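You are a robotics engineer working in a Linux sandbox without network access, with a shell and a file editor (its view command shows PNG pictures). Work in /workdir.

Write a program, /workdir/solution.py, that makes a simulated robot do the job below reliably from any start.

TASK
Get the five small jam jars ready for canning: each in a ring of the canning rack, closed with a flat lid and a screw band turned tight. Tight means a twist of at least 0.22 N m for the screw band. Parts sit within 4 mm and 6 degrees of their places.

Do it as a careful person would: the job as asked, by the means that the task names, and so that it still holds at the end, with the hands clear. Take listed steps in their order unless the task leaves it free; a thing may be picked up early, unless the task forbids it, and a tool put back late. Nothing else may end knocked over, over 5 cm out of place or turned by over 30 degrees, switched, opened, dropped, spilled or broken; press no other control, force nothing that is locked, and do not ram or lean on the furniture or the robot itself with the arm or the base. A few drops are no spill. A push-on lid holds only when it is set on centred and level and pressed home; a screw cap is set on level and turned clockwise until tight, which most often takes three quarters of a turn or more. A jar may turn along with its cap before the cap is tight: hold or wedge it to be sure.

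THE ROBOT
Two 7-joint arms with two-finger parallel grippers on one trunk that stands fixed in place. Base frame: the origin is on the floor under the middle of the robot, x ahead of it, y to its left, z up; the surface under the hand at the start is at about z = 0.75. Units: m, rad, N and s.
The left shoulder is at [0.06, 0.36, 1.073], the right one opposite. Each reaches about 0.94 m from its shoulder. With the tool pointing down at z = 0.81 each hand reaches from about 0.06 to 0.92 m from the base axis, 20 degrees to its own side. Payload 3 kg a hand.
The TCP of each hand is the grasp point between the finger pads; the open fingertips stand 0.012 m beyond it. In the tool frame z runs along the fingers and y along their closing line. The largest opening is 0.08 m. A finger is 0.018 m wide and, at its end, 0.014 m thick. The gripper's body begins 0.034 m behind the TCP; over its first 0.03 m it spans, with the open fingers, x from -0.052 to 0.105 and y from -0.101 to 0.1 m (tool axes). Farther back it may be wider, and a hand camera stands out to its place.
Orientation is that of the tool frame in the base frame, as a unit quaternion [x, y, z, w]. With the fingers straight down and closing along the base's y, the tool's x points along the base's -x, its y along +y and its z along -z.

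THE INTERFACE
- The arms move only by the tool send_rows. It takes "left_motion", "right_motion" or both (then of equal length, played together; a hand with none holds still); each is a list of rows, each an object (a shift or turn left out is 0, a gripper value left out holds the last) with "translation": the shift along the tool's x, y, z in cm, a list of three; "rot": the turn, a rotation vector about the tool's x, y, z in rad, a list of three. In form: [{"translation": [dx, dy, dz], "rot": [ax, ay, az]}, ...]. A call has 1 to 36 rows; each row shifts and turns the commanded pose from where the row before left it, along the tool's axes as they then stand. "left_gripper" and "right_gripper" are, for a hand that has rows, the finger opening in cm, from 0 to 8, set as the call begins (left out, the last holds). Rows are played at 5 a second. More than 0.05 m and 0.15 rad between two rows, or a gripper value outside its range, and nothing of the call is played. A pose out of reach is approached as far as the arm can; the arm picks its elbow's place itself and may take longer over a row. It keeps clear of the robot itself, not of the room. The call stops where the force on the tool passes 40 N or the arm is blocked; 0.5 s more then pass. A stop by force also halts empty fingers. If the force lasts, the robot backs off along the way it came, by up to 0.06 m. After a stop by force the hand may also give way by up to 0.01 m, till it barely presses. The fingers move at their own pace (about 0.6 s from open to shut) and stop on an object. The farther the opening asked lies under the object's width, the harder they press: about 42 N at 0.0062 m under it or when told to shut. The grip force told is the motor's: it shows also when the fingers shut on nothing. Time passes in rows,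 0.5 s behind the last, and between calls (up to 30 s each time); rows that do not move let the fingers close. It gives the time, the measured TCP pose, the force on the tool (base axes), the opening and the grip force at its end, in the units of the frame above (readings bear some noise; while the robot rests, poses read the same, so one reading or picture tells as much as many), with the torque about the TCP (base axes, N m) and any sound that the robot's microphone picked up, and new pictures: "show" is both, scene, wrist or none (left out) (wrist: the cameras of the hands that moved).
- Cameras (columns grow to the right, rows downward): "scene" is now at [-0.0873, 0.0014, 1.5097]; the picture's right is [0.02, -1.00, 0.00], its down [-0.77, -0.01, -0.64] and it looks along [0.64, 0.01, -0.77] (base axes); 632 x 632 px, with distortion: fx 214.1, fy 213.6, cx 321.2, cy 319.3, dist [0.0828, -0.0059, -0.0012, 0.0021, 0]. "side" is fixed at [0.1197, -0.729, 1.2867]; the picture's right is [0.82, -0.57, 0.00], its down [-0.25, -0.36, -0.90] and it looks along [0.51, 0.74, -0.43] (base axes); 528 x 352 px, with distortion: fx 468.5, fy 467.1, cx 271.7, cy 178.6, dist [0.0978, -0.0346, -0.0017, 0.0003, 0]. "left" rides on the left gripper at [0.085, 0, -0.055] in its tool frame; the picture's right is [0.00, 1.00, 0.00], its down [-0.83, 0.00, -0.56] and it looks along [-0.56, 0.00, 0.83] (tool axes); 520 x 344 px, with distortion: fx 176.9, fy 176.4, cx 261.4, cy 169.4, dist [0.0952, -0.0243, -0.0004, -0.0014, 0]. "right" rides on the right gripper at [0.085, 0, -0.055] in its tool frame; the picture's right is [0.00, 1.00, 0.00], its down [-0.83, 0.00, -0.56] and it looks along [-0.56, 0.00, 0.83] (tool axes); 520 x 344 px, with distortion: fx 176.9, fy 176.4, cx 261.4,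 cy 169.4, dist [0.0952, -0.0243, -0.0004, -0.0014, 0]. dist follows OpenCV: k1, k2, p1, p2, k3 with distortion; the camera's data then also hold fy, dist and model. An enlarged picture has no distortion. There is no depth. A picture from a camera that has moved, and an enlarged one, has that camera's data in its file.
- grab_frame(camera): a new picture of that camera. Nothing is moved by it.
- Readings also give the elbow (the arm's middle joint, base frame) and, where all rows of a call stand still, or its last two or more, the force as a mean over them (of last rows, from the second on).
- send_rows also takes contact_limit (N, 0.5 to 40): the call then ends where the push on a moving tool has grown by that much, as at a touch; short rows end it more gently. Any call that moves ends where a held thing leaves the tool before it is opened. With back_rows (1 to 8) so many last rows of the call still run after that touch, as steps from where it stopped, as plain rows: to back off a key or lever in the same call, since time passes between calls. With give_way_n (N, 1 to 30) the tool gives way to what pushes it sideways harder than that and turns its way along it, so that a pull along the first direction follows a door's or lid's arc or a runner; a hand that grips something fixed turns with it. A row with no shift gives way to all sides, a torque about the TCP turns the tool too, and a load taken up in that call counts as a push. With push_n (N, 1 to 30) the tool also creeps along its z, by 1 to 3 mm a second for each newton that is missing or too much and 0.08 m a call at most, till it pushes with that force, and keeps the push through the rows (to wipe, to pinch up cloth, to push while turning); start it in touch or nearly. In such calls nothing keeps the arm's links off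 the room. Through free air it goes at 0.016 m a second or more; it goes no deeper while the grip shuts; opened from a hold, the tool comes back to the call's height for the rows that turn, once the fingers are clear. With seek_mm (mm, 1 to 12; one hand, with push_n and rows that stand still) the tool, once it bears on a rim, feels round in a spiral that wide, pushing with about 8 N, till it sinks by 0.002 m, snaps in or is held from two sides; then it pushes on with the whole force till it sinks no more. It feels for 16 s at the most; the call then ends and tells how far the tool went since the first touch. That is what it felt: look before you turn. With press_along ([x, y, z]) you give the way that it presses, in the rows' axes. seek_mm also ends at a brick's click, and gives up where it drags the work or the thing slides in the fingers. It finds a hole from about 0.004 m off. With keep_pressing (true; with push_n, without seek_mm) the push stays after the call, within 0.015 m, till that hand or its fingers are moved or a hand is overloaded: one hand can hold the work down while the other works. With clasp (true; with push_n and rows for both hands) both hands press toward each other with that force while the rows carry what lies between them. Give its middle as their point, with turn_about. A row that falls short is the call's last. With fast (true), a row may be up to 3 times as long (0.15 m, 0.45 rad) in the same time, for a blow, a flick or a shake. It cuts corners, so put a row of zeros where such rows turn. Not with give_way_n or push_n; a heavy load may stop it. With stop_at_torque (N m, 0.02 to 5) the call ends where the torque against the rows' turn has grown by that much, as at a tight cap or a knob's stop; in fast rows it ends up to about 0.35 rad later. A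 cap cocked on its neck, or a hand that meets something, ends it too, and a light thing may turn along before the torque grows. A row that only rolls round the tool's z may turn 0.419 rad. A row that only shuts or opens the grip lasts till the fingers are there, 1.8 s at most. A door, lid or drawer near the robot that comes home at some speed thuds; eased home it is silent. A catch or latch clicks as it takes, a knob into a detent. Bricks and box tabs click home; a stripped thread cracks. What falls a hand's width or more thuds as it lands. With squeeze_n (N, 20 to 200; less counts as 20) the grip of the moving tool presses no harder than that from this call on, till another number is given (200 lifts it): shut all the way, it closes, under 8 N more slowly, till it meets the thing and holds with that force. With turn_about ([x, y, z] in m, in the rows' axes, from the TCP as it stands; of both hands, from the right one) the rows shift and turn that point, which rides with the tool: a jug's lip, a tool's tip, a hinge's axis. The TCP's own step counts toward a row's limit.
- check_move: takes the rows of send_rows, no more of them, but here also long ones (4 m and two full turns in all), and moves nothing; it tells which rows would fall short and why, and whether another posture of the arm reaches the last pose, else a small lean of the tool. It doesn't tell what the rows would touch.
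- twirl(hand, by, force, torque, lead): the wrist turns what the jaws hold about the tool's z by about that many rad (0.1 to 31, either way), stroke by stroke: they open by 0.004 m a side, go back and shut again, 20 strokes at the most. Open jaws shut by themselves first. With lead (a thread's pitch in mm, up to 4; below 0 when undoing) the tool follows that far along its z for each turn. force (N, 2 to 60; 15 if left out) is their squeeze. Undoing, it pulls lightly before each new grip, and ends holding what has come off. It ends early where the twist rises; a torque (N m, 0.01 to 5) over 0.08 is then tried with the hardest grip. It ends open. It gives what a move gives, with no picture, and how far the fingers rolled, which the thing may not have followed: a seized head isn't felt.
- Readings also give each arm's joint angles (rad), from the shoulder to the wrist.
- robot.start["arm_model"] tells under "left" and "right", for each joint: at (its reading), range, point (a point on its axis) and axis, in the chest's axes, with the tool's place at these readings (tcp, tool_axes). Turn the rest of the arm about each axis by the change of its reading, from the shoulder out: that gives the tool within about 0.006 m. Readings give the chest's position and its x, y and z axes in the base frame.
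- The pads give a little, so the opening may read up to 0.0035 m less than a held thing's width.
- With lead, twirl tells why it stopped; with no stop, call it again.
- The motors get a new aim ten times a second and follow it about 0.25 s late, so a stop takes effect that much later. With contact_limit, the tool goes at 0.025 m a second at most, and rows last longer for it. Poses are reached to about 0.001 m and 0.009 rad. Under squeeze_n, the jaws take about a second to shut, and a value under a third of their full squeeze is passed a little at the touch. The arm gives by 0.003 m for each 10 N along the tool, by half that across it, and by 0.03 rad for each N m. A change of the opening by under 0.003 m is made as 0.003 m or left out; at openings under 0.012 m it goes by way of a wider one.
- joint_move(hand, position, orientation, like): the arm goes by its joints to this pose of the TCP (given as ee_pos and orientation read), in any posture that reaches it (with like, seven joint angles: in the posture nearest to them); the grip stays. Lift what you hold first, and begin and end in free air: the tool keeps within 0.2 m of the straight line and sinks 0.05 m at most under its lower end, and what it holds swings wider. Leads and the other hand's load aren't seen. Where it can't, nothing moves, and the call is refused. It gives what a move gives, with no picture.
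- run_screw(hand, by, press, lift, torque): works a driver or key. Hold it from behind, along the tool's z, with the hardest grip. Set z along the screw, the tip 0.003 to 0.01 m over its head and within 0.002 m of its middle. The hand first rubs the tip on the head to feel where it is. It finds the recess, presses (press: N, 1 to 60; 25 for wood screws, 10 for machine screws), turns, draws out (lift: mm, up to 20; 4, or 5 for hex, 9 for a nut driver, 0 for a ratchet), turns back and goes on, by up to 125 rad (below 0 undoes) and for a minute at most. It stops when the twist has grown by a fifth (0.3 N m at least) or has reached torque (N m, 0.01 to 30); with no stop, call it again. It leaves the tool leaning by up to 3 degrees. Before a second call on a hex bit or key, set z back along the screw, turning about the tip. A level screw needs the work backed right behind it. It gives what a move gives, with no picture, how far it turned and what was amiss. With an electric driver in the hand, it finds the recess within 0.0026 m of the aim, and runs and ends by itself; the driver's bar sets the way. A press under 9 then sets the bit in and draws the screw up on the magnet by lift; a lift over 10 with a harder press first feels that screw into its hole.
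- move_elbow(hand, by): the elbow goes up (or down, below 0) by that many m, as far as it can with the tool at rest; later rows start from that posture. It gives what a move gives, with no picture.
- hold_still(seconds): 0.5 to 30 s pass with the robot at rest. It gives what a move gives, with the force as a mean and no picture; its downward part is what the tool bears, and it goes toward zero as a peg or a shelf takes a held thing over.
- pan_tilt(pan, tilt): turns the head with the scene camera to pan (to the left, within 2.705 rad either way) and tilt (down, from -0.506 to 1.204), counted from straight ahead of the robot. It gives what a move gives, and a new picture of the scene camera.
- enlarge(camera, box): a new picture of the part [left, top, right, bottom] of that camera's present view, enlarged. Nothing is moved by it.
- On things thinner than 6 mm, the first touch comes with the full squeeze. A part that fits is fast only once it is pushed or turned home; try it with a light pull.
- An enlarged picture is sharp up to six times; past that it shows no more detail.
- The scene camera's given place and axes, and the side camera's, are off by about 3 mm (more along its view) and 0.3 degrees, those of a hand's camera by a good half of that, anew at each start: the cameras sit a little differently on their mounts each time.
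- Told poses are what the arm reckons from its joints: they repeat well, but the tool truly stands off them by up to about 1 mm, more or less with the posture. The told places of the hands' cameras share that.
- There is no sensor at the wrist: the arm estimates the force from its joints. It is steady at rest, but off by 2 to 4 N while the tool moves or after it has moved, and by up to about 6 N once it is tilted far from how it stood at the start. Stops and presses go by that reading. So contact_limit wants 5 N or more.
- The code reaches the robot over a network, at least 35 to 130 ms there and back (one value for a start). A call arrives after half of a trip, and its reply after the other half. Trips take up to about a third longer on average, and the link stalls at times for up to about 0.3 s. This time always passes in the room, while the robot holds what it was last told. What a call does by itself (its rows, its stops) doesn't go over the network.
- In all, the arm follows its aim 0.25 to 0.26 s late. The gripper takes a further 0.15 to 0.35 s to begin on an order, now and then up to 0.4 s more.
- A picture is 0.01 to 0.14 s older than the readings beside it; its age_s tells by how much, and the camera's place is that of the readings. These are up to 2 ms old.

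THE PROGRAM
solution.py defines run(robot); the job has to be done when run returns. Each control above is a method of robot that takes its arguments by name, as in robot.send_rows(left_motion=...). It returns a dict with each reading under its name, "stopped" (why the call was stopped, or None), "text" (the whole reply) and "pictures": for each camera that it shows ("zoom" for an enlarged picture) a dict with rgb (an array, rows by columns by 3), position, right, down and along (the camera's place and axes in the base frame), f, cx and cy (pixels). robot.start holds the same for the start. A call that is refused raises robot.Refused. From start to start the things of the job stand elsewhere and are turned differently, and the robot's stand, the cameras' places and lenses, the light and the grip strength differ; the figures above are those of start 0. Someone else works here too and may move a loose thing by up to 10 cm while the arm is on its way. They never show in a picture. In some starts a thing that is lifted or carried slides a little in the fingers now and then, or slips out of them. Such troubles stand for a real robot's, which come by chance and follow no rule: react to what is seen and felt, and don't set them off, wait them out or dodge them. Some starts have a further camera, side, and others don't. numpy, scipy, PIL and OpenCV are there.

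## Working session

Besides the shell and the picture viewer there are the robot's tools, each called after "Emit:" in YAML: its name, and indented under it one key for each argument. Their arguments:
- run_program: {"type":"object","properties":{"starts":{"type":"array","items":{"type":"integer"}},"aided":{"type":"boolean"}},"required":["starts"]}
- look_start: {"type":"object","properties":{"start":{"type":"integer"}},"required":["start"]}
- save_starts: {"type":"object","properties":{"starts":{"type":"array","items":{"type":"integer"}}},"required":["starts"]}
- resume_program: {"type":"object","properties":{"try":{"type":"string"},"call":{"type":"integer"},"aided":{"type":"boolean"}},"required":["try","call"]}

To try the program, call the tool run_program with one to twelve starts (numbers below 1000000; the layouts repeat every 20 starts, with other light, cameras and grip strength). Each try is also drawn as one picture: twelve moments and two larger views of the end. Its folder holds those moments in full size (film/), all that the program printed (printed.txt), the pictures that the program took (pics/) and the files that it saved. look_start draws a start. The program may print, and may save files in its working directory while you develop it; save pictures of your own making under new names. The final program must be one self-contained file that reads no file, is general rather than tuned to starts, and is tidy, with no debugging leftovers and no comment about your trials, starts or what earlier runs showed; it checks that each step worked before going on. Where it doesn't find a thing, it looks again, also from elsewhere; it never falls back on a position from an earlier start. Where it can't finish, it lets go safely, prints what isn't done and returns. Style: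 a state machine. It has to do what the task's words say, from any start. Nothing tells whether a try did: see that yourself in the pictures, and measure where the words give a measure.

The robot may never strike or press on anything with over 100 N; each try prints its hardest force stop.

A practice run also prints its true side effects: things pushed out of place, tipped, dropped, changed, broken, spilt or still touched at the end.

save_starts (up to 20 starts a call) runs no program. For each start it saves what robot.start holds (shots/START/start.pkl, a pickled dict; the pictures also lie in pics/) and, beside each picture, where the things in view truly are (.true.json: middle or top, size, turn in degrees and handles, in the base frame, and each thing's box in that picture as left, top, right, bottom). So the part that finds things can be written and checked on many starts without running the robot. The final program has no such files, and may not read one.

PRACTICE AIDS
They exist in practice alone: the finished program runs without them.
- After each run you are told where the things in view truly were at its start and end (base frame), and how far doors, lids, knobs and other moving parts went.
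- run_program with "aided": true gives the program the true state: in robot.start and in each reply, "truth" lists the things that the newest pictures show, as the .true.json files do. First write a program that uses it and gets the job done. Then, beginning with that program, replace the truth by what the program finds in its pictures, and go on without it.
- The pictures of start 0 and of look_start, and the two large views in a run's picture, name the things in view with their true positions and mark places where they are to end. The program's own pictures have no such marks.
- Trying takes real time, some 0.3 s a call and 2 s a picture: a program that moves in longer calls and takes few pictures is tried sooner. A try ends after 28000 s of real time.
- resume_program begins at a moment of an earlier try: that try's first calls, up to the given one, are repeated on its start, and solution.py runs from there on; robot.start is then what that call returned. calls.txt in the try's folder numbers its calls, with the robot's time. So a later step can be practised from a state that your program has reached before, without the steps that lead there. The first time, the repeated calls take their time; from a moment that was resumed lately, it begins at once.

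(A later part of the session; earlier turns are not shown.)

```bash
cd /workdir; cat > dump.py <<'E'
import json,pickle,glob
for s in range(20):
    st=pickle.load(open(f'shots/{s}/start.pkl','rb'))
    T={}
    for f in glob.glob(f'shots/{s}/pics/*.true.json'):
        for t in json.load(open(f))['things']:
            T[(t['name'],tuple(t['centre']))]=t
    print('==',s,list(st['pictures']),st['left_ee_pos'],st['right_ee_pos'],st['head pan, tilt'],st['chest position'], st['left_orientation'])
    for k in sorted(T):
        t=T[k]; print('  ',t['name'],t['centre'],t['size'],t['yaw'],t['tilt'],t['foot_top_z'], {a:b for a,b in t.items() if a not in('name','centre','size','yaw','tilt','foot_top_z','box')} or '')
E
python3 dump.py > dump.txt; head -c 29000 dump.txt
```

```text
== 0 ['scene', 'right', 'left', 'side'] [0.6475, 0.2574, 1.0197] [0.6172, -0.2095, 1.0552] [0.017, 0.878] [0.0001, 0.0, 1.0731] [0.0, 1.0, 0.0, 0.0]
   canning rack [0.707, 0.088, 0.774] [0.224, 0.224, 0.025] -92.0 0 [0.762, 0.787] 
   flat lid [0.537, -0.299, 0.781] [0.048, 0.048, 0.004] -92.0 0 [0.779, 0.783] 
   flat lid [0.54, -0.224, 0.781] [0.048, 0.048, 0.004] -92.0 0 [0.779, 0.783] 
   flat lid [0.542, -0.149, 0.781] [0.048, 0.048, 0.004] -92.0 0 [0.779, 0.783] 
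   flat lid [0.545, -0.074, 0.781] [0.048, 0.048, 0.004] -92.0 0 [0.779, 0.783] 
   flat lid [0.547, 0.001, 0.781] [0.048, 0.048, 0.004] -92.0 0 [0.779, 0.783] 
   screw band [0.619, -0.129, 0.769] [0.055, 0.055, 0.015] -158.0 0 [0.762, 0.777] 
   screw band [0.637, -0.352, 0.766] [0.055, 0.055, 0.015] 73.0 19 [0.748, 0.784] 
   screw band [0.737, -0.341, 0.769] [0.055, 0.055, 0.015] -113.0 0 [0.762, 0.777] 
   screw band [0.752, -0.225, 0.769] [0.055, 0.055, 0.015] -2.0 0 [0.762, 0.777] 
   screw band [0.776, -0.105, 0.769] [0.055, 0.055, 0.015] -92.0 0 [0.762, 0.777] 
   small jam jar [0.542, 0.152, 0.799] [0.056, 0.056, 0.074] -96.0 0 [0.762, 0.836] 
   small jam jar [0.645, 0.357, 0.799] [0.056, 0.056, 0.074] -65.0 0 [0.762, 0.836] 
   small jam jar [0.684, 0.266, 0.799] [0.056, 0.056, 0.074] 35.0 0 [0.762, 0.836] 
   small jam jar [0.765, 0.55, 0.777] [0.056, 0.056, 0.074] 177.0 90 [0.745, 0.81] 
   small jam jar [0.788, 0.276, 0.799] [0.056, 0.056, 0.074] 178.0 0 [0.762, 0.836] 
== 1 ['scene', 'right', 'left', 'side'] [0.4976, 0.2693, 1.058] [0.5869, -0.2126, 1.0412] [0.037, 0.824] [0.0001, 0.0001, 1.0729] [-0.001, 1.0, 0.0, 0.0]
   canning rack [0.705, 0.086, 0.774] [0.224, 0.224, 0.025] -90.0 0 [0.762, 0.787] 
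   flat lid [0.546, -0.305, 0.781] [0.048, 0.048, 0.004] -90.0 0 [0.779, 0.783] 
   flat lid [0.547, -0.23, 0.781] [0.048, 0.048, 0.004] -90.0 0 [0.779, 0.783] 
   flat lid [0.547, -0.155, 0.781] [0.048, 0.048, 0.004] -90.0 0 [0.779, 0.783] 
   flat lid [0.547, -0.08, 0.781] [0.048, 0.048, 0.004] -90.0 0 [0.779, 0.783] 
   flat lid [0.548, -0.005, 0.781] [0.048, 0.048, 0.004] -90.0 0 [0.779, 0.783] 
   screw band [0.609, -0.406, 0.757] [0.055, 0.055, 0.015] -52.0 0 [0.75, 0.765] 
   screw band [0.695, -0.142, 0.769] [0.055, 0.055, 0.015] -84.0 0 [0.762, 0.777] 
   screw band [0.71, -0.409, 0.757] [0.055, 0.055, 0.015] -60.0 0 [0.75, 0.765] 
   screw band [0.779, -0.104, 0.769] [0.055, 0.055, 0.015] -90.0 0 [0.762, 0.777] 
   screw band [0.806, -0.305, 0.769] [0.055, 0.055, 0.015] -3.0 0 [0.762, 0.777] 
   small jam jar [0.449, 0.304, 0.778] [0.056, 0.056, 0.074] 87.0 90 [0.739, 0.817] 
   small jam jar [0.572, 0.435, 0.799] [0.056, 0.056, 0.074] -174.0 0 [0.762, 0.836] 
   small jam jar [0.661, 0.251, 0.799] [0.056, 0.056, 0.074] 23.0 0 [0.762, 0.836] 
   small jam jar [0.698, 0.468, 0.799] [0.056, 0.056, 0.074] -93.0 0 [0.762, 0.836] 
   small jam jar [0.766, 0.266, 0.799] [0.056, 0.056, 0.074] -115.0 0 [0.762, 0.836] 
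== 2 ['scene', 'right', 'left', 'side'] [0.523, 0.2765, 1.0609] [0.5121, -0.1927, 1.0733] [0.176, 0.707] [-0.0, 0.0002, 1.0731] [0.0, 1.0, 0.0, 0.0]
   canning rack [0.705, 0.081, 0.774] [0.224, 0.224, 0.025] -90.0 0 [0.762, 0.787] 
   flat lid [0.548, -0.311, 0.781] [0.048, 0.048, 0.004] -90.0 0 [0.779, 0.783] 
   flat lid [0.548, -0.236, 0.781] [0.048, 0.048, 0.004] -90.0 0 [0.779, 0.783] 
   flat lid [0.548, -0.161, 0.781] [0.048, 0.048, 0.004] -90.0 0 [0.779, 0.783] 
   flat lid [0.548, -0.086, 0.781] [0.048, 0.048, 0.004] -90.0 0 [0.779, 0.783] 
   flat lid [0.548, -0.011, 0.781] [0.048, 0.048, 0.004] -90.0 0 [0.779, 0.783] 
   screw band [0.636, -0.214, 0.769] [0.055, 0.055, 0.015] -119.0 0 [0.762, 0.777] 
   screw band [0.668, -0.083, 0.769] [0.055, 0.055, 0.015] 162.0 0 [0.762, 0.777] 
   screw band [0.747, -0.386, 0.757] [0.055, 0.055, 0.015] -17.0 0 [0.75, 0.765] 
   screw band [0.773, -0.293, 0.769] [0.055, 0.055, 0.015] 76.0 0 [0.762, 0.777] 
   screw band [0.776, -0.151, 0.769] [0.055, 0.055, 0.015] 28.0 0 [0.762, 0.777] 
   small jam jar [0.552, 0.356, 0.799] [0.056, 0.056, 0.074] -51.0 0 [0.762, 0.836] 
   small jam jar [0.606, 0.263, 0.799] [0.056, 0.056, 0.074] 45.0 0 [0.762, 0.836] 
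   small jam jar [0.616, 0.552, 0.777] [0.056, 0.056, 0.074] -178.0 90 [0.739, 0.816] 
   small jam jar [0.745, 0.56, 0.777] [0.056, 0.056, 0.074] -7.0 90 [0.745, 0.81] 
   small jam jar [0.788, 0.245, 0.799] [0.056, 0.056, 0.074] 81.0 0 [0.762, 0.836] 
== 3 ['scene', 'right', 'left', 'side'] [0.5832, 0.3754, 1.0023] [0.6164, -0.1577, 1.0042] [0.077, 0.579] [-0.0002, 0.0002, 1.0728] [-0.001, 1.0, 0.0, 0.001]
   canning rack [0.727, 0.131, 0.774] [0.224, 0.224, 0.025] -91.0 0 [0.762, 0.787] 
   flat lid [0.561, -0.257, 0.781] [0.048, 0.048, 0.004] -91.0 0 [0.779, 0.783] 
   flat lid [0.563, -0.182, 0.781] [0.048, 0.048, 0.004] -91.0 0 [0.779, 0.783] 
   flat lid [0.565, -0.107, 0.781] [0.048, 0.048, 0.004] -91.0 0 [0.779, 0.783] 
   flat lid [0.567, -0.032, 0.781] [0.048, 0.048, 0.004] -91.0 0 [0.779, 0.783] 
   flat lid [0.568, 0.043, 0.781] [0.048, 0.048, 0.004] -91.0 0 [0.779, 0.783] 
   screw band [0.647, -0.179, 0.769] [0.055, 0.055, 0.015] 113.0 0 [0.762, 0.777] 
   screw band [0.652, -0.296, 0.769] [0.055, 0.055, 0.015] 72.0 0 [0.762, 0.777] 
   screw band [0.658, -0.033, 0.769] [0.055, 0.055, 0.015] -63.0 0 [0.762, 0.777] 
   screw band [0.798, -0.061, 0.769] [0.055, 0.055, 0.015] -91.0 0 [0.762, 0.777] 
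   screw band [0.8, -0.355, 0.757] [0.055, 0.055, 0.015] 153.0 0 [0.75, 0.765] 
   small jam jar [0.592, 0.411, 0.799] [0.056, 0.056, 0.074] 57.0 0 [0.762, 0.836] 
   small jam jar [0.662, 0.322, 0.799] [0.056, 0.056, 0.074] -74.0 0 [0.762, 0.836] 
   small jam jar [0.718, 0.426, 0.799] [0.056, 0.056, 0.074] 68.0 0 [0.762, 0.836] 
   small jam jar [0.747, 0.34, 0.799] [0.056, 0.056, 0.074] 79.0 0 [0.762, 0.836] 
   small jam jar [0.79, 0.532, 0.799] [0.056, 0.056, 0.074] -31.0 0 [0.762, 0.836] 
== 4 ['scene', 'right', 'left', 'side'] [0.5306, 0.1818, 1.0735] [0.59, -0.2842, 1.0003] [-0.068, 0.929] [0.0001, 0.0, 1.0729] [-0.001, 1.0, 0.0, 0.0]
   canning rack [0.76, 0.039, 0.774] [0.224, 0.224, 0.025] -91.0 0 [0.762, 0.787] 
   flat lid [0.596, -0.35, 0.781] [0.048, 0.048, 0.004] -91.0 0 [0.779, 0.783] 
   flat lid [0.597, -0.275, 0.781] [0.048, 0.048, 0.004] -91.0 0 [0.779, 0.783] 
   flat lid [0.599, -0.2, 0.781] [0.048, 0.048, 0.004] -91.0 0 [0.779, 0.783] 
   flat lid [0.6, -0.125, 0.781] [0.048, 0.048, 0.004] -91.0 0 [0.779, 0.783] 
   flat lid [0.602, -0.05, 0.781] [0.048, 0.048, 0.004] -91.0 0 [0.779, 0.783] 
   screw band [0.687, -0.259, 0.769] [0.055, 0.055, 0.015] -179.0 0 [0.762, 0.777] 
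   screw band [0.71, -0.139, 0.769] [0.055, 0.055, 0.015] 96.0 0 [0.762, 0.777] 
   screw band [0.793, -0.376, 0.769] [0.055, 0.055, 0.015] 37.0 0 [0.762, 0.777] 
   screw band [0.825, -0.164, 0.769] [0.055, 0.055, 0.015] -177.0 0 [0.762, 0.777] 
   screw band [0.856, -0.285, 0.769] [0.055, 0.055, 0.015] 92.0 0 [0.762, 0.777] 
   small jam jar [0.536, 0.178, 0.792] [0.056, 0.056, 0.074] -125.0 15 [0.746, 0.838] 
   small jam jar [0.666, 0.418, 0.799] [0.056, 0.056, 0.074] -47.0 0 [0.762, 0.836] 
   small jam jar [0.683, 0.204, 0.799] [0.056, 0.056, 0.074] 104.0 0 [0.762, 0.836] 
   small jam jar [0.835, 0.243, 0.799] [0.056, 0.056, 0.074] -99.0 0 [0.762, 0.836] 
   small jam jar [0.847, 0.338, 0.799] [0.056, 0.056, 0.074] 79.0 0 [0.762, 0.836] 
== 5 ['scene', 'right', 'left', 'side'] [0.655, 0.1788, 1.0688] [0.6371, -0.2777, 0.9991] [-0.07, 0.792] [0.0001, -0.0001, 1.073] [0.0, 1.0, 0.0, 0.0]
   canning rack [0.693, 0.004, 0.774] [0.224, 0.224, 0.025] -89.0 0 [0.762, 0.787] 
   flat lid [0.538, -0.09, 0.781] [0.048, 0.048, 0.004] -89.0 0 [0.779, 0.783] 
   flat lid [0.539, -0.165, 0.781] [0.048, 0.048, 0.004] -89.0 0 [0.779, 0.783] 
   flat lid [0.54, -0.24, 0.781] [0.048, 0.048, 0.004] -89.0 0 [0.779, 0.783] 
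   flat lid [0.541, -0.315, 0.781] [0.048, 0.048, 0.004] -89.0 0 [0.779, 0.783] 
   flat lid [0.542, -0.39, 0.781] [0.048, 0.048, 0.004] -89.0 0 [0.779, 0.783] 
   screw band [0.644, -0.465, 0.757] [0.055, 0.055, 0.015] 154.0 0 [0.75, 0.765] 
   screw band [0.646, -0.201, 0.769] [0.055, 0.055, 0.015] 32.0 0 [0.762, 0.777] 
   screw band [0.696, -0.375, 0.769] [0.055, 0.055, 0.015] -8.0 0 [0.762, 0.777] 
   screw band [0.771, -0.185, 0.769] [0.055, 0.055, 0.015] -89.0 0 [0.762, 0.777] 
   screw band [0.785, -0.288, 0.769] [0.055, 0.055, 0.015] 97.0 0 [0.762, 0.777] 
   small jam jar [0.51, 0.265, 0.799] [0.056, 0.056, 0.074] 22.0 0 [0.762, 0.836] 
   small jam jar [0.624, 0.17, 0.799] [0.056, 0.056, 0.074] 154.0 0 [0.762, 0.836] 
   small jam jar [0.632, 0.385, 0.799] [0.056, 0.056, 0.074] -147.0 0 [0.762, 0.836] 
   small jam jar [0.756, 0.276, 0.799] [0.056, 0.056, 0.074] 161.0 0 [0.762, 0.836] 
   small jam jar [0.775, 0.172, 0.799] [0.056, 0.056, 0.074] 1.0 0 [0.762, 0.836] 
== 6 ['scene', 'right', 'left', 'side'] [0.5249, 0.1404, 1.0427] [0.4849, -0.2324, 1.0525] [-0.073, 0.838] [0.0, -0.0, 1.0729] [-0.001, 1.0, 0.0, 0.0]
   canning rack [0.708, -0.036, 0.774] [0.224, 0.224, 0.025] -92.0 0 [0.762, 0.787] 
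   flat lid [0.536, -0.421, 0.781] [0.048, 0.048, 0.004] -92.0 0 [0.779, 0.783] 
   flat lid [0.539, -0.346, 0.781] [0.048, 0.048, 0.004] -92.0 0 [0.779, 0.783] 
   flat lid [0.542, -0.271, 0.781] [0.048, 0.048, 0.004] -92.0 0 [0.779, 0.783] 
   flat lid [0.545, -0.196, 0.781] [0.048, 0.048, 0.004] -92.0 0 [0.779, 0.783] 
   flat lid [0.548, -0.121, 0.781] [0.048, 0.048, 0.004] -92.0 0 [0.779, 0.783] 
   screw band [0.612, -0.326, 0.769] [0.055, 0.055, 0.015] 180.0 0 [0.762, 0.777] 
   screw band [0.636, -0.243, 0.769] [0.055, 0.055, 0.015] -21.0 0 [0.762, 0.777] 
   screw band [0.66, -0.479, 0.765] [0.055, 0.055, 0.015] -81.0 17 [0.748, 0.782] 
   screw band [0.772, -0.506, 0.757] [0.055, 0.055, 0.015] -46.0 0 [0.75, 0.765] 
   screw band [0.776, -0.228, 0.769] [0.055, 0.055, 0.015] -92.0 0 [0.762, 0.777] 
   small jam jar [0.45, 0.145, 0.777] [0.056, 0.056, 0.074] 94.0 90 [0.745, 0.81] 
   small jam jar [0.615, 0.34, 0.799] [0.056, 0.056, 0.074] -137.0 0 [0.762, 0.836] 
   small jam jar [0.627, 0.164, 0.799] [0.056, 0.056, 0.074] -129.0 0 [0.762, 0.836] 
   small jam jar [0.706, 0.341, 0.799] [0.056, 0.056, 0.074] -90.0 0 [0.762, 0.836] 
   small jam jar [0.728, 0.134, 0.799] [0.056, 0.056, 0.074] 14.0 0 [0.762, 0.836] 
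== 7 ['scene', 'right', 'left', 'side'] [0.5703, 0.2923, 1.0555] [0.5352, -0.2039, 1.1055] [0.155, 0.656] [0.0, -0.0001, 1.073] [-0.001, 1.0, -0.001, 0.0]
   canning rack [0.739, 0.08, 0.774] [0.224, 0.224, 0.025] -92.0 0 [0.762, 0.787] 
   flat lid [0.533, -0.301, 0.781] [0.048, 0.048, 0.004] -92.0 0 [0.779, 0.783] 
   flat lid [0.536, -0.226, 0.781] [0.048, 0.048, 0.004] -92.0 0 [0.779, 0.783] 
   flat lid [0.538, -0.151, 0.781] [0.048, 0.048, 0.004] -92.0 0 [0.779, 0.783] 
   flat lid [0.541, -0.076, 0.781] [0.048, 0.048, 0.004] -92.0 0 [0.779, 0.783] 
   flat lid [0.543, -0.001, 0.781] [0.048, 0.048, 0.004] -92.0 0 [0.779, 0.783] 
   screw band [0.647, -0.101, 0.769] [0.055, 0.055, 0.015] -149.0 0 [0.762, 0.777] 
   screw band [0.697, -0.33, 0.769] [0.055, 0.055, 0.015] 163.0 0 [0.762, 0.777] 
   screw band [0.772, -0.107, 0.769] [0.055, 0.055, 0.015] -92.0 0 [0.762, 0.777] 
   screw band [0.773, -0.375, 0.757] [0.055, 0.055, 0.015] 77.0 0 [0.75, 0.765] 
   screw band [0.774, -0.202, 0.769] [0.055, 0.055, 0.015] -92.0 0 [0.762, 0.777] 
   small jam jar [0.54, 0.266, 0.799] [0.056, 0.056, 0.074] -14.0 0 [0.762, 0.836] 
   small jam jar [0.604, 0.414, 0.799] [0.056, 0.056, 0.074] 178.0 0 [0.762, 0.836] 
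   small jam jar [0.657, 0.291, 0.799] [0.056, 0.056, 0.074] -171.0 0 [0.762, 0.836] 
   small jam jar [0.738, 0.247, 0.799] [0.056, 0.056, 0.074] 14.0 0 [0.762, 0.836] 
   small jam jar [0.745, 0.489, 0.799] [0.056, 0.056, 0.074] -89.0 0 [0.762, 0.836] 
== 8 ['scene', 'right', 'left', 'side'] [0.5143, 0.3048, 1.02] [0.5435, -0.1944, 1.0343] [0.066, 0.637] [0.0, 0.0, 1.0731] [-0.001, 1.0, 0.0, 0.0]
   canning rack [0.811, 0.088, 0.774] [0.224, 0.224, 0.025] -92.0 0 [0.762, 0.787] 
   flat lid [0.643, -0.299, 0.781] [0.048, 0.048, 0.004] -92.0 0 [0.779, 0.783] 
   flat lid [0.645, -0.224, 0.781] [0.048, 0.048, 0.004] -92.0 0 [0.779, 0.783] 
   flat lid [0.648, -0.149, 0.781] [0.048, 0.048, 0.004] -92.0 0 [0.779, 0.783] 
   flat lid [0.65, -0.074, 0.781] [0.048, 0.048, 0.004] -92.0 0 [0.779, 0.783] 
   flat lid [0.652, 0.001, 0.781] [0.048, 0.048, 0.004] -92.0 0 [0.779, 0.783] 
   screw band [0.691, -0.401, 0.757] [0.055, 0.055, 0.015] -56.0 0 [0.75, 0.765] 
   screw band [0.732, -0.134, 0.769] [0.055, 0.055, 0.015] -115.0 0 [0.762, 0.777] 
   screw band [0.8, -0.326, 0.769] [0.055, 0.055, 0.015] 15.0 0 [0.762, 0.777] 
   screw band [0.839, -0.127, 0.769] [0.055, 0.055, 0.015] -90.0 0 [0.762, 0.777] 
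   screw band [0.897, -0.221, 0.769] [0.055, 0.055, 0.015] 63.0 0 [0.762, 0.777] 
   small jam jar [0.681, 0.416, 0.799] [0.056, 0.056, 0.074] 66.0 0 [0.762, 0.836] 
   small jam jar [0.707, 0.28, 0.799] [0.056, 0.056, 0.074] 16.0 0 [0.762, 0.836] 
   small jam jar [0.715, 0.5, 0.799] [0.056, 0.056, 0.074] -71.0 0 [0.762, 0.836] 
   small jam jar [0.824, 0.29, 0.799] [0.056, 0.056, 0.074] 45.0 0 [0.762, 0.836] 
   small jam jar [0.9, 0.389, 0.799] [0.056, 0.056, 0.074] 71.0 0 [0.762, 0.836] 
== 9 ['scene', 'right', 'left', 'side'] [0.5294, 0.2475, 1.0106] [0.6054, -0.141, 1.0949] [0.145, 0.85] [0.0, -0.0001, 1.073] [-0.001, 1.0, -0.001, 0.001]
   canning rack [0.705, 0.181, 0.774] [0.224, 0.224, 0.025] -90.0 0 [0.762, 0.787] 
   flat lid [0.548, -0.211, 0.781] [0.048, 0.048, 0.004] -90.0 0 [0.779, 0.783] 
   flat lid [0.548, -0.136, 0.781] [0.048, 0.048, 0.004] -90.0 0 [0.779, 0.783] 
   flat lid [0.548, -0.061, 0.781] [0.048, 0.048, 0.004] -90.0 0 [0.779, 0.783] 
   flat lid [0.548, 0.014, 0.781] [0.048, 0.048, 0.004] -90.0 0 [0.779, 0.783] 
   flat lid [0.548, 0.089, 0.781] [0.048, 0.048, 0.004] -90.0 0 [0.779, 0.783] 
   screw band [0.645, -0.03, 0.769] [0.055, 0.055, 0.015] 47.0 0 [0.762, 0.777] 
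   screw band [0.677, -0.142, 0.769] [0.055, 0.055, 0.015] -90.0 0 [0.762, 0.777] 
   screw band [0.702, -0.281, 0.757] [0.055, 0.055, 0.015] 65.0 0 [0.75, 0.765] 
   screw band [0.78, -0.009, 0.769] [0.055, 0.055, 0.015] -90.0 0 [0.762, 0.777] 
   screw band [0.794, -0.285, 0.757] [0.055, 0.055, 0.015] -171.0 0 [0.75, 0.765] 
   small jam jar [0.445, 0.354, 0.777] [0.056, 0.056, 0.074] 92.0 90 [0.745, 0.81] 
   small jam jar [0.601, 0.356, 0.799] [0.056, 0.056, 0.074] 130.0 0 [0.762, 0.836] 
   small jam jar [0.712, 0.373, 0.799] [0.056, 0.056, 0.074] -75.0 0 [0.762, 0.836] 
   small jam jar [0.713, 0.551, 0.799] [0.056, 0.056, 0.074] -114.0 0 [0.762, 0.836] 
   small jam jar [0.74, 0.456, 0.799] [0.056, 0.056, 0.074] -101.0 0 [0.762, 0.836] 
== 10 ['scene', 'right', 'left', 'side'] [0.4061, 0.0612, 1.0928] [0.5231, -0.4183, 1.0438] [-0.073, 0.834] [0.0001, -0.0, 1.0729] [0.0, 1.0, 0.0, 0.0]
   canning rack [0.706, -0.016, 0.774] [0.224, 0.224, 0.025] -177.0 0 [0.762, 0.787] 
   flat lid [0.53, -0.406, 0.781] [0.048, 0.048, 0.004] -91.0 0 [0.779, 0.783] 
   flat lid [0.531, -0.331, 0.781] [0.048, 0.048, 0.004] -91.0 0 [0.779, 0.783] 
   flat lid [0.533, -0.256, 0.781] [0.048, 0.048, 0.004] -91.0 0 [0.779, 0.783] 
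   flat lid [0.534, -0.181, 0.781] [0.048, 0.048, 0.004] -91.0 0 [0.779, 0.783] 
   flat lid [0.535, -0.106, 0.781] [0.048, 0.048, 0.004] -91.0 0 [0.779, 0.783] 
   screw band [0.608, -0.346, 0.769] [0.055, 0.055, 0.015] 166.0 0 [0.762, 0.777] 
   screw band [0.617, -0.229, 0.769] [0.055, 0.055, 0.015] 34.0 0 [0.762, 0.777] 
   screw band [0.665, -0.445, 0.769] [0.055, 0.055, 0.015] -36.0 0 [0.762, 0.777] 
   screw band [0.741, -0.198, 0.769] [0.055, 0.055, 0.015] 142.0 0 [0.762, 0.777] 
   screw band [0.773, -0.488, 0.757] [0.055, 0.055, 0.015] 145.0 0 [0.75, 0.765] 
   small jam jar [0.443, -0.061, 0.778] [0.056, 0.056, 0.074] -92.0 90 [0.747, 0.809] 
   small jam jar [0.64, 0.19, 0.799] [0.056, 0.056, 0.074] -49.0 0 [0.762, 0.836] 
   small jam jar [0.757, 0.162, 0.799] [0.056, 0.056, 0.074] -116.0 0 [0.762, 0.836] 
   small jam jar [0.758, 0.386, 0.799] [0.056, 0.056, 0.074] 86.0 0 [0.762, 0.836] 
   small jam jar [0.788, 0.27, 0.799] [0.056, 0.056, 0.074] -47.0 0 [0.762, 0.836] 
== 11 ['scene', 'right', 'left', 'side'] [0.579, 0.3299, 1.0971] [0.573, -0.2264, 1.0613] [0.143, 0.822] [0.0, 0.0001, 1.0729] [-0.001, 1.0, 0.0, -0.001]
   canning rack [0.755, 0.131, 0.774] [0.224, 0.224, 0.025] -90.0 0 [0.762, 0.787] 
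   flat lid [0.598, -0.261, 0.781] [0.048, 0.048, 0.004] -90.0 0 [0.779, 0.783] 
   flat lid [0.598, -0.186, 0.781] [0.048, 0.048, 0.004] -90.0 0 [0.779, 0.783] 
   flat lid [0.598, -0.111, 0.781] [0.048, 0.048, 0.004] -90.0 0 [0.779, 0.783] 
   flat lid [0.598, -0.036, 0.781] [0.048, 0.048, 0.004] -90.0 0 [0.779, 0.783] 
   flat lid [0.598, 0.039, 0.781] [0.048, 0.048, 0.004] -90.0 0 [0.779, 0.783] 
   screw band [0.664, -0.322, 0.764] [0.055, 0.055, 0.015] 93.0 14 [0.75, 0.778] 
   screw band [0.678, -0.071, 0.769] [0.055, 0.055, 0.015] 30.0 0 [0.762, 0.777] 
   screw band [0.691, -0.243, 0.769] [0.055, 0.055, 0.015] -44.0 0 [0.762, 0.777] 
   screw band [0.747, -0.342, 0.757] [0.055, 0.055, 0.015] -115.0 0 [0.75, 0.765] 
   screw band [0.794, -0.055, 0.769] [0.055, 0.055, 0.015] -2.0 0 [0.762, 0.777] 
   small jam jar [0.7, 0.432, 0.799] [0.056, 0.056, 0.074] 47.0 0 [0.762, 0.836] 
   small jam jar [0.723, 0.333, 0.799] [0.056, 0.056, 0.074] 26.0 0 [0.762, 0.836] 
   small jam jar [0.807, 0.612, 0.777] [0.056, 0.056, 0.074] 172.0 90 [0.745, 0.81] 
   small jam jar [0.815, 0.311, 0.799] [0.056, 0.056, 0.074] -115.0 0 [0.762, 0.836] 
   small jam jar [0.832, 0.42, 0.799] [0.056, 0.056, 0.074] -119.0 0 [0.762, 0.836] 
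== 12 ['scene', 'right', 'left', 'side'] [0.5392, 0.1609, 1.0705] [0.4538, -0.274, 1.0645] [-0.002, 0.93] [-0.0001, 0.0, 1.073] [0.0, 1.0, 0.0, 0.0]
   canning rack [0.761, -0.004, 0.774] [0.224, 0.224, 0.025] -90.0 0 [0.762, 0.787] 
   flat lid [0.605, -0.172, 0.781] [0.048, 0.048, 0.004] -90.0 0 [0.779, 0.783] 
   flat lid [0.605, -0.097, 0.781] [0.048, 0.048, 0.004] -90.0 0 [0.779, 0.783] 
   flat lid [0.606, -0.322, 0.781] [0.048, 0.048, 0.004] -90.0 0 [0.779, 0.783] 
   flat lid [0.606, -0.247, 0.781] [0.048, 0.048, 0.004] -90.0 0 [0.779, 0.783] 
   flat lid [0.607, -0.397, 0.781] [0.048, 0.048, 0.004] -90.0 0 [0.779, 0.783] 
   screw band [0.697, -0.223, 0.769] [0.055, 0.055, 0.015] -176.0 0 [0.762, 0.777] 
   screw band [0.734, -0.375, 0.769] [0.055, 0.055, 0.015] 0.0 0 [0.762, 0.777] 
   screw band [0.736, -0.501, 0.757] [0.055, 0.055, 0.015] -32.0 0 [0.75, 0.765] 
   screw band [0.79, -0.177, 0.769] [0.055, 0.055, 0.015] 83.0 0 [0.762, 0.777] 
   screw band [0.848, -0.442, 0.767] [0.055, 0.055, 0.015] -155.0 21 [0.747, 0.787] 
   small jam jar [0.629, 0.387, 0.799] [0.056, 0.056, 0.074] -16.0 0 [0.762, 0.836] 
   small jam jar [0.662, 0.187, 0.799] [0.056, 0.056, 0.074] -38.0 0 [0.762, 0.836] 
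   small jam jar [0.677, 0.302, 0.799] [0.056, 0.056, 0.074] 74.0 0 [0.762, 0.836] 
   small jam jar [0.771, 0.173, 0.799] [0.056, 0.056, 0.074] -1.0 0 [0.762, 0.836] 
   small jam jar [0.834, 0.275, 0.799] [0.056, 0.056, 0.074] -52.0 0 [0.762, 0.836] 
== 13 ['scene', 'right', 'left', 'side'] [0.4392, 0.3092, 1.068] [0.4091, -0.0409, 1.1016] [0.152, 0.705] [-0.0001, 0.0001, 1.0728] [0.001, 1.0, -0.001, 0.001]
   canning rack [0.717, 0.194, 0.774] [0.224, 0.224, 0.025] -91.0 0 [0.762, 0.787] 
   flat lid [0.555, -0.195, 0.781] [0.048, 0.048, 0.004] -91.0 0 [0.779, 0.783] 
   flat lid [0.556, -0.12, 0.781] [0.048, 0.048, 0.004] -91.0 0 [0.779, 0.783] 
   flat lid [0.557, -0.045, 0.781] [0.048, 0.048, 0.004] -91.0 0 [0.779, 0.783] 
   flat lid [0.558, 0.03, 0.781] [0.048, 0.048, 0.004] -91.0 0 [0.779, 0.783] 
   flat lid [0.559, 0.105, 0.781] [0.048, 0.048, 0.004] -91.0 0 [0.779, 0.783] 
   screw band [0.667, -0.011, 0.769] [0.055, 0.055, 0.015] -128.0 0 [0.762, 0.777] 
   screw band [0.68, -0.101, 0.769] [0.055, 0.055, 0.015] -14.0 0 [0.762, 0.777] 
   screw band [0.713, -0.288, 0.757] [0.055, 0.055, 0.015] -90.0 0 [0.75, 0.765] 
   screw band [0.754, 0.0, 0.769] [0.055, 0.055, 0.015] -21.0 0 [0.762, 0.777] 
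   screw band [0.776, -0.089, 0.769] [0.055, 0.055, 0.015] -171.0 0 [0.762, 0.777] 
   small jam jar [0.458, 0.389, 0.777] [0.056, 0.056, 0.074] -91.0 90 [0.745, 0.81] 
   small jam jar [0.588, 0.502, 0.799] [0.056, 0.056, 0.074] -64.0 0 [0.762, 0.836] 
   small jam jar [0.682, 0.387, 0.799] [0.056, 0.056, 0.074] 135.0 0 [0.762, 0.836] 
   small jam jar [0.78, 0.374, 0.799] [0.056, 0.056, 0.074] -116.0 0 [0.762, 0.836] 
   small jam jar [0.781, 0.455, 0.799] [0.056, 0.056, 0.074] 92.0 0 [0.762, 0.836] 
== 14 ['scene', 'right', 'left', 'side'] [0.5045, 0.265, 1.1062] [0.6551, -0.2054, 1.0425] [0.099, 0.778] [-0.0002, -0.0001, 1.0728] [0.0, 1.0, 0.0, -0.001]
   canning rack [0.733, 0.124, 0.774] [0.224, 0.224, 0.025] -94.0 0 [0.762, 0.787] 
   flat lid [0.551, -0.257, 0.781] [0.048, 0.048, 0.004] -94.0 0 [0.779, 0.783] 
   flat lid [0.556, -0.183, 0.781] [0.048, 0.048, 0.004] -94.0 0 [0.779, 0.783] 
   flat lid [0.561, -0.108, 0.781] [0.048, 0.048, 0.004] -94.0 0 [0.779, 0.783] 
   flat lid [0.566, -0.033, 0.781] [0.048, 0.048, 0.004] -94.0 0 [0.779, 0.783] 
   flat lid [0.571, 0.042, 0.781] [0.048, 0.048, 0.004] -94.0 0 [0.779, 0.783] 
   screw band [0.663, -0.197, 0.769] [0.055, 0.055, 0.015] 98.0 0 [0.762, 0.777] 
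   screw band [0.694, -0.324, 0.765] [0.055, 0.055, 0.015] -147.0 16 [0.747, 0.782] 
   screw band [0.695, -0.043, 0.769] [0.055, 0.055, 0.015] 87.0 0 [0.762, 0.777] 
   screw band [0.764, -0.136, 0.769] [0.055, 0.055, 0.015] 26.0 0 [0.762, 0.777] 
   screw band [0.778, -0.034, 0.769] [0.055, 0.055, 0.015] -178.0 0 [0.762, 0.777] 
   small jam jar [0.578, 0.295, 0.799] [0.056, 0.056, 0.074] -130.0 0 [0.762, 0.836] 
   small jam jar [0.646, 0.469, 0.799] [0.056, 0.056, 0.074] 129.0 0 [0.762, 0.836] 
   small jam jar [0.676, 0.318, 0.799] [0.056, 0.056, 0.074] -77.0 0 [0.762, 0.836] 
   small jam jar [0.77, 0.453, 0.799] [0.056, 0.056, 0.074] -138.0 0 [0.762, 0.836] 
   small jam jar [0.824, 0.298, 0.799] [0.056, 0.056, 0.074] 121.0 0 [0.762, 0.836] 
== 15 ['scene', 'right', 'left', 'side'] [0.4924, 0.2137, 1.0374] [0.5689, -0.2479, 1.0021] [0.003, 0.979] [-0.0001, -0.0001, 1.0731] [0.001, 1.0, 0.0, 0.0]
   canning rack [0.792, 0.073, 0.774] [0.224, 0.224, 0.025] -86.0 0 [0.762, 0.787] 
   flat lid [0.598, -0.311, 0.781] [0.048, 0.048, 0.004] -90.0 0 [0.779, 0.783] 
   flat lid [0.598, -0.236, 0.781] [0.048, 0.048, 0.004] -90.0 0 [0.779, 0.783] 
   flat lid [0.598, -0.161, 0.781] [0.048, 0.048, 0.004] -90.0 0 [0.779, 0.783] 
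   flat lid [0.598, -0.086, 0.781] [0.048, 0.048, 0.004] -90.0 0 [0.779, 0.783] 
   flat lid [0.598, -0.011, 0.781] [0.048, 0.048, 0.004] -90.0 0 [0.779, 0.783] 
   screw band [0.655, -0.398, 0.757] [0.055, 0.055, 0.015] 144.0 0 [0.75, 0.765] 
   screw band [0.677, -0.152, 0.769] [0.055, 0.055, 0.015] 33.0 0 [0.762, 0.777] 
   screw band [0.715, -0.296, 0.769] [0.055, 0.055, 0.015] 93.0 0 [0.762, 0.777] 
   screw band [0.774, -0.15, 0.769] [0.055, 0.055, 0.015] 94.0 0 [0.762, 0.777] 
   screw band [0.854, -0.305, 0.769] [0.055, 0.055, 0.015] -1.0 0 [0.762, 0.777] 
   small jam jar [0.584, 0.41, 0.799] [0.056, 0.056, 0.074] 21.0 0 [0.762, 0.836] 
   small jam jar [0.686, 0.389, 0.799] [0.056, 0.056, 0.074] -58.0 0 [0.762, 0.836] 
   small jam jar [0.692, 0.246, 0.799] [0.056, 0.056, 0.074] -92.0 0 [0.762, 0.836] 
   small jam jar [0.757, 0.562, 0.777] [0.056, 0.056, 0.074] 4.0 90 [0.739, 0.816] 
   small jam jar [0.779, 0.291, 0.799] [0.056, 0.056, 0.074] 159.0 0 [0.762, 0.836] 
== 16 ['scene', 'right', 'left', 'side'] [0.5019, 0.1757, 1.0291] [0.5866, -0.2546, 1.0284] [-0.023, 0.698] [0.0, -0.0001, 1.073] [0.0, 1.0, 0.0, 0.0]
   canning rack [0.717, 0.043, 0.774] [0.224, 0.224, 0.025] -93.0 0 [0.762, 0.787] 
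   flat lid [0.539, -0.34, 0.781] [0.048, 0.048, 0.004] -93.0 0 [0.779, 0.783] 
   flat lid [0.543, -0.265, 0.781] [0.048, 0.048, 0.004] -93.0 0 [0.779, 0.783] 
   flat lid [0.547, -0.191, 0.781] [0.048, 0.048, 0.004] -93.0 0 [0.779, 0.783] 
   flat lid [0.551, -0.116, 0.781] [0.048, 0.048, 0.004] -93.0 0 [0.779, 0.783] 
   flat lid [0.555, -0.041, 0.781] [0.048, 0.048, 0.004] -93.0 0 [0.779, 0.783] 
   screw band [0.647, -0.422, 0.757] [0.055, 0.055, 0.015] 136.0 0 [0.75, 0.765] 
   screw band [0.661, -0.324, 0.769] [0.055, 0.055, 0.015] 110.0 0 [0.762, 0.777] 
   screw band [0.67, -0.18, 0.769] [0.055, 0.055, 0.015] -93.0 0 [0.762, 0.777] 
   screw band [0.767, -0.158, 0.769] [0.055, 0.055, 0.015] -173.0 0 [0.762, 0.777] 
   screw band [0.778, -0.426, 0.757] [0.055, 0.055, 0.015] 41.0 0 [0.75, 0.765] 
   small jam jar [0.622, 0.441, 0.799] [0.056, 0.056, 0.074] -44.0 0 [0.762, 0.836] 
   small jam jar [0.663, 0.22, 0.799] [0.056, 0.056, 0.074] -132.0 0 [0.762, 0.836] 
   small jam jar [0.765, 0.476, 0.793] [0.056, 0.056, 0.074] -148.0 18 [0.746, 0.84] 
   small jam jar [0.777, 0.208, 0.799] [0.056, 0.056, 0.074] 169.0 0 [0.762, 0.836] 
   small jam jar [0.781, 0.378, 0.799] [0.056, 0.056, 0.074] -167.0 0 [0.762, 0.836] 
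== 17 ['scene', 'right', 'left', 'side'] [0.6233, 0.1481, 0.9987] [0.515, -0.3886, 1.0177] [-0.031, 0.766] [-0.0001, 0.0001, 1.0729] [0.0, 1.0, 0.0, 0.0]
   canning rack [0.747, -0.05, 0.774] [0.224, 0.224, 0.025] -92.0 0 [0.762, 0.787] 
   flat lid [0.576, -0.436, 0.781] [0.048, 0.048, 0.004] -92.0 0 [0.779, 0.783] 
   flat lid [0.578, -0.361, 0.781] [0.048, 0.048, 0.004] -92.0 0 [0.779, 0.783] 
   flat lid [0.581, -0.286, 0.781] [0.048, 0.048, 0.004] -92.0 0 [0.779, 0.783] 
   flat lid [0.584, -0.211, 0.781] [0.048, 0.048, 0.004] -92.0 0 [0.779, 0.783] 
   flat lid [0.587, -0.136, 0.781] [0.048, 0.048, 0.004] -92.0 0 [0.779, 0.783] 
   screw band [0.653, -0.395, 0.769] [0.055, 0.055, 0.015] -124.0 0 [0.762, 0.777] 
   screw band [0.67, -0.241, 0.769] [0.055, 0.055, 0.015] -178.0 0 [0.762, 0.777] 
   screw band [0.684, -0.503, 0.764] [0.055, 0.055, 0.015] -83.0 14 [0.749, 0.778] 
   screw band [0.806, -0.382, 0.769] [0.055, 0.055, 0.015] 149.0 0 [0.762, 0.777] 
   screw band [0.815, -0.243, 0.769] [0.055, 0.055, 0.015] -92.0 0 [0.762, 0.777] 
   small jam jar [0.622, 0.3, 0.799] [0.056, 0.056, 0.074] 132.0 0 [0.762, 0.836] 
   small jam jar [0.676, 0.12, 0.799] [0.056, 0.056, 0.074] 111.0 0 [0.762, 0.836] 
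   small jam jar [0.785, 0.332, 0.799] [0.056, 0.056, 0.074] 116.0 0 [0.762, 0.836] 
   small jam jar [0.792, 0.223, 0.799] [0.056, 0.056, 0.074] -103.0 0 [0.762, 0.836] 
   small jam jar [0.797, 0.115, 0.799] [0.056, 0.056, 0.074] -151.0 0 [0.762, 0.836] 
== 18 ['scene', 'right', 'left', 'side'] [0.4713, 0.2967, 1.0725] [0.5534, -0.0988, 1.1] [0.182, 0.695] [-0.0002, 0.0002, 1.0729] [0.0, 1.0, 0.0, 0.001]
   canning rack [0.747, 0.139, 0.774] [0.224, 0.224, 0.025] -92.0 0 [0.762, 0.787] 
   flat lid [0.575, -0.247, 0.781] [0.048, 0.048, 0.004] -92.0 0 [0.779, 0.783] 
   flat lid [0.578, -0.172, 0.781] [0.048, 0.048, 0.004] -92.0 0 [0.779, 0.783] 
   flat lid [0.581, -0.097, 0.781] [0.048, 0.048, 0.004] -92.0 0 [0.779, 0.783] 
   flat lid [0.584, -0.022, 0.781] [0.048, 0.048, 0.004] -92.0 0 [0.779, 0.783] 
   flat lid [0.587, 0.053, 0.781] [0.048, 0.048, 0.004] -92.0 0 [0.779, 0.783] 
   screw band [0.684, -0.152, 0.769] [0.055, 0.055, 0.015] -146.0 0 [0.762, 0.777] 
   screw band [0.704, -0.3, 0.766] [0.055, 0.055, 0.015] 11.0 20 [0.748, 0.785] 
   screw band [0.726, -0.048, 0.769] [0.055, 0.055, 0.015] -95.0 0 [0.762, 0.777] 
   screw band [0.778, -0.162, 0.769] [0.055, 0.055, 0.015] 83.0 0 [0.762, 0.777] 
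   screw band [0.815, -0.054, 0.769] [0.055, 0.055, 0.015] -92.0 0 [0.762, 0.777] 
   small jam jar [0.574, 0.332, 0.799] [0.056, 0.056, 0.074] 177.0 0 [0.762, 0.836] 
   small jam jar [0.718, 0.305, 0.799] [0.056, 0.056, 0.074] 103.0 0 [0.762, 0.836] 
   small jam jar [0.719, 0.523, 0.799] [0.056, 0.056, 0.074] -97.0 0 [0.762, 0.836] 
   small jam jar [0.814, 0.317, 0.799] [0.056, 0.056, 0.074] -117.0 0 [0.762, 0.836] 
   small jam jar [0.834, 0.539, 0.799] [0.056, 0.056, 0.074] 139.0 0 [0.762, 0.836] 
== 19 ['scene', 'right', 'left', 'side'] [0.482, 0.2746, 1.0896] [0.5203, -0.1822, 1.0116] [0.124, 0.632] [-0.0, 0.0, 1.0731] [0.0, 1.0, 0.0, 0.0]
   canning rack [0.708, 0.127, 0.774] [0.224, 0.224, 0.025] -91.0 0 [0.762, 0.787] 
   flat lid [0.545, -0.263, 0.781] [0.048, 0.048, 0.004] -91.0 0 [0.779, 0.783] 
   flat lid [0.546, -0.188, 0.781] [0.048, 0.048, 0.004] -91.0 0 [0.779, 0.783] 
   flat lid [0.547, -0.113, 0.781] [0.048, 0.048, 0.004] -91.0 0 [0.779, 0.783] 
   flat lid [0.548, -0.038, 0.781] [0.048, 0.048, 0.004] -91.0 0 [0.779, 0.783] 
   flat lid [0.549, 0.037, 0.781] [0.048, 0.048, 0.004] -91.0 0 [0.779, 0.783] 
   screw band [0.642, -0.232, 0.769] [0.055, 0.055, 0.015] 56.0 0 [0.762, 0.777] 
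   screw band [0.669, -0.098, 0.769] [0.055, 0.055, 0.015] -91.0 0 [0.762, 0.777] 
   screw band [0.748, -0.081, 0.769] [0.055, 0.055, 0.015] -150.0 0 [0.762, 0.777] 
   screw band [0.761, -0.343, 0.757] [0.055, 0.055, 0.015] -56
```

```bash
cd /workdir; tail -8 dump.txt; cat > mont.py <<'E'
import sys,cv2,numpy as np
def mont(files,out,cols=2,scale=1.0):
    ims=[cv2.imread(f) for f in files]
    ims=[cv2.resize(i,None,fx=scale,fy=scale,interpolation=cv2.INTER_CUBIC if scale>1 else cv2.INTER_AREA) for i in ims]
    h=max(i.shape[0] for i in ims); w=max(i.shape[1] for i in ims)
    rows=(len(ims)+cols-1)//cols
    M=np.zeros((rows*h,cols*w,3),np.uint8)
    for k,i in enumerate(ims):
        M[(k//cols)*h:(k//cols)*h+i.shape[0],(k%cols)*w:(k%cols)*w+i.shape[1]]=i
    cv2.imwrite(out,M)
if __name__=='__main__':
    mont(sys.argv[4:],sys.argv[1],int(sys.argv[2]),float(sys.argv[3]))
E
mkdir -p v; python3 mont.py v/a.png 3 1.0 shots/{0,1,2,4,6,10,13,16,19}/pics/000_side.png
```

```text
   screw band [0.748, -0.081, 0.769] [0.055, 0.055, 0.015] -150.0 0 [0.762, 0.777] 
   screw band [0.761, -0.343, 0.757] [0.055, 0.055, 0.015] -56.0 0 [0.75, 0.765] 
   screw band [0.797, -0.22, 0.769] [0.055, 0.055, 0.015] 119.0 0 [0.762, 0.777] 
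   small jam jar [0.6, 0.496, 0.799] [0.056, 0.056, 0.074] 24.0 0 [0.762, 0.836] 
   small jam jar [0.677, 0.293, 0.799] [0.056, 0.056, 0.074] 178.0 0 [0.762, 0.836] 
   small jam jar [0.71, 0.591, 0.777] [0.056, 0.056, 0.074] -176.0 90 [0.745, 0.81] 
   small jam jar [0.767, 0.431, 0.799] [0.056, 0.056, 0.074] 80.0 0 [0.762, 0.836] 
   small jam jar [0.789, 0.331, 0.799] [0.056, 0.056, 0.074] -43.0 0 [0.762, 0.836] 
```

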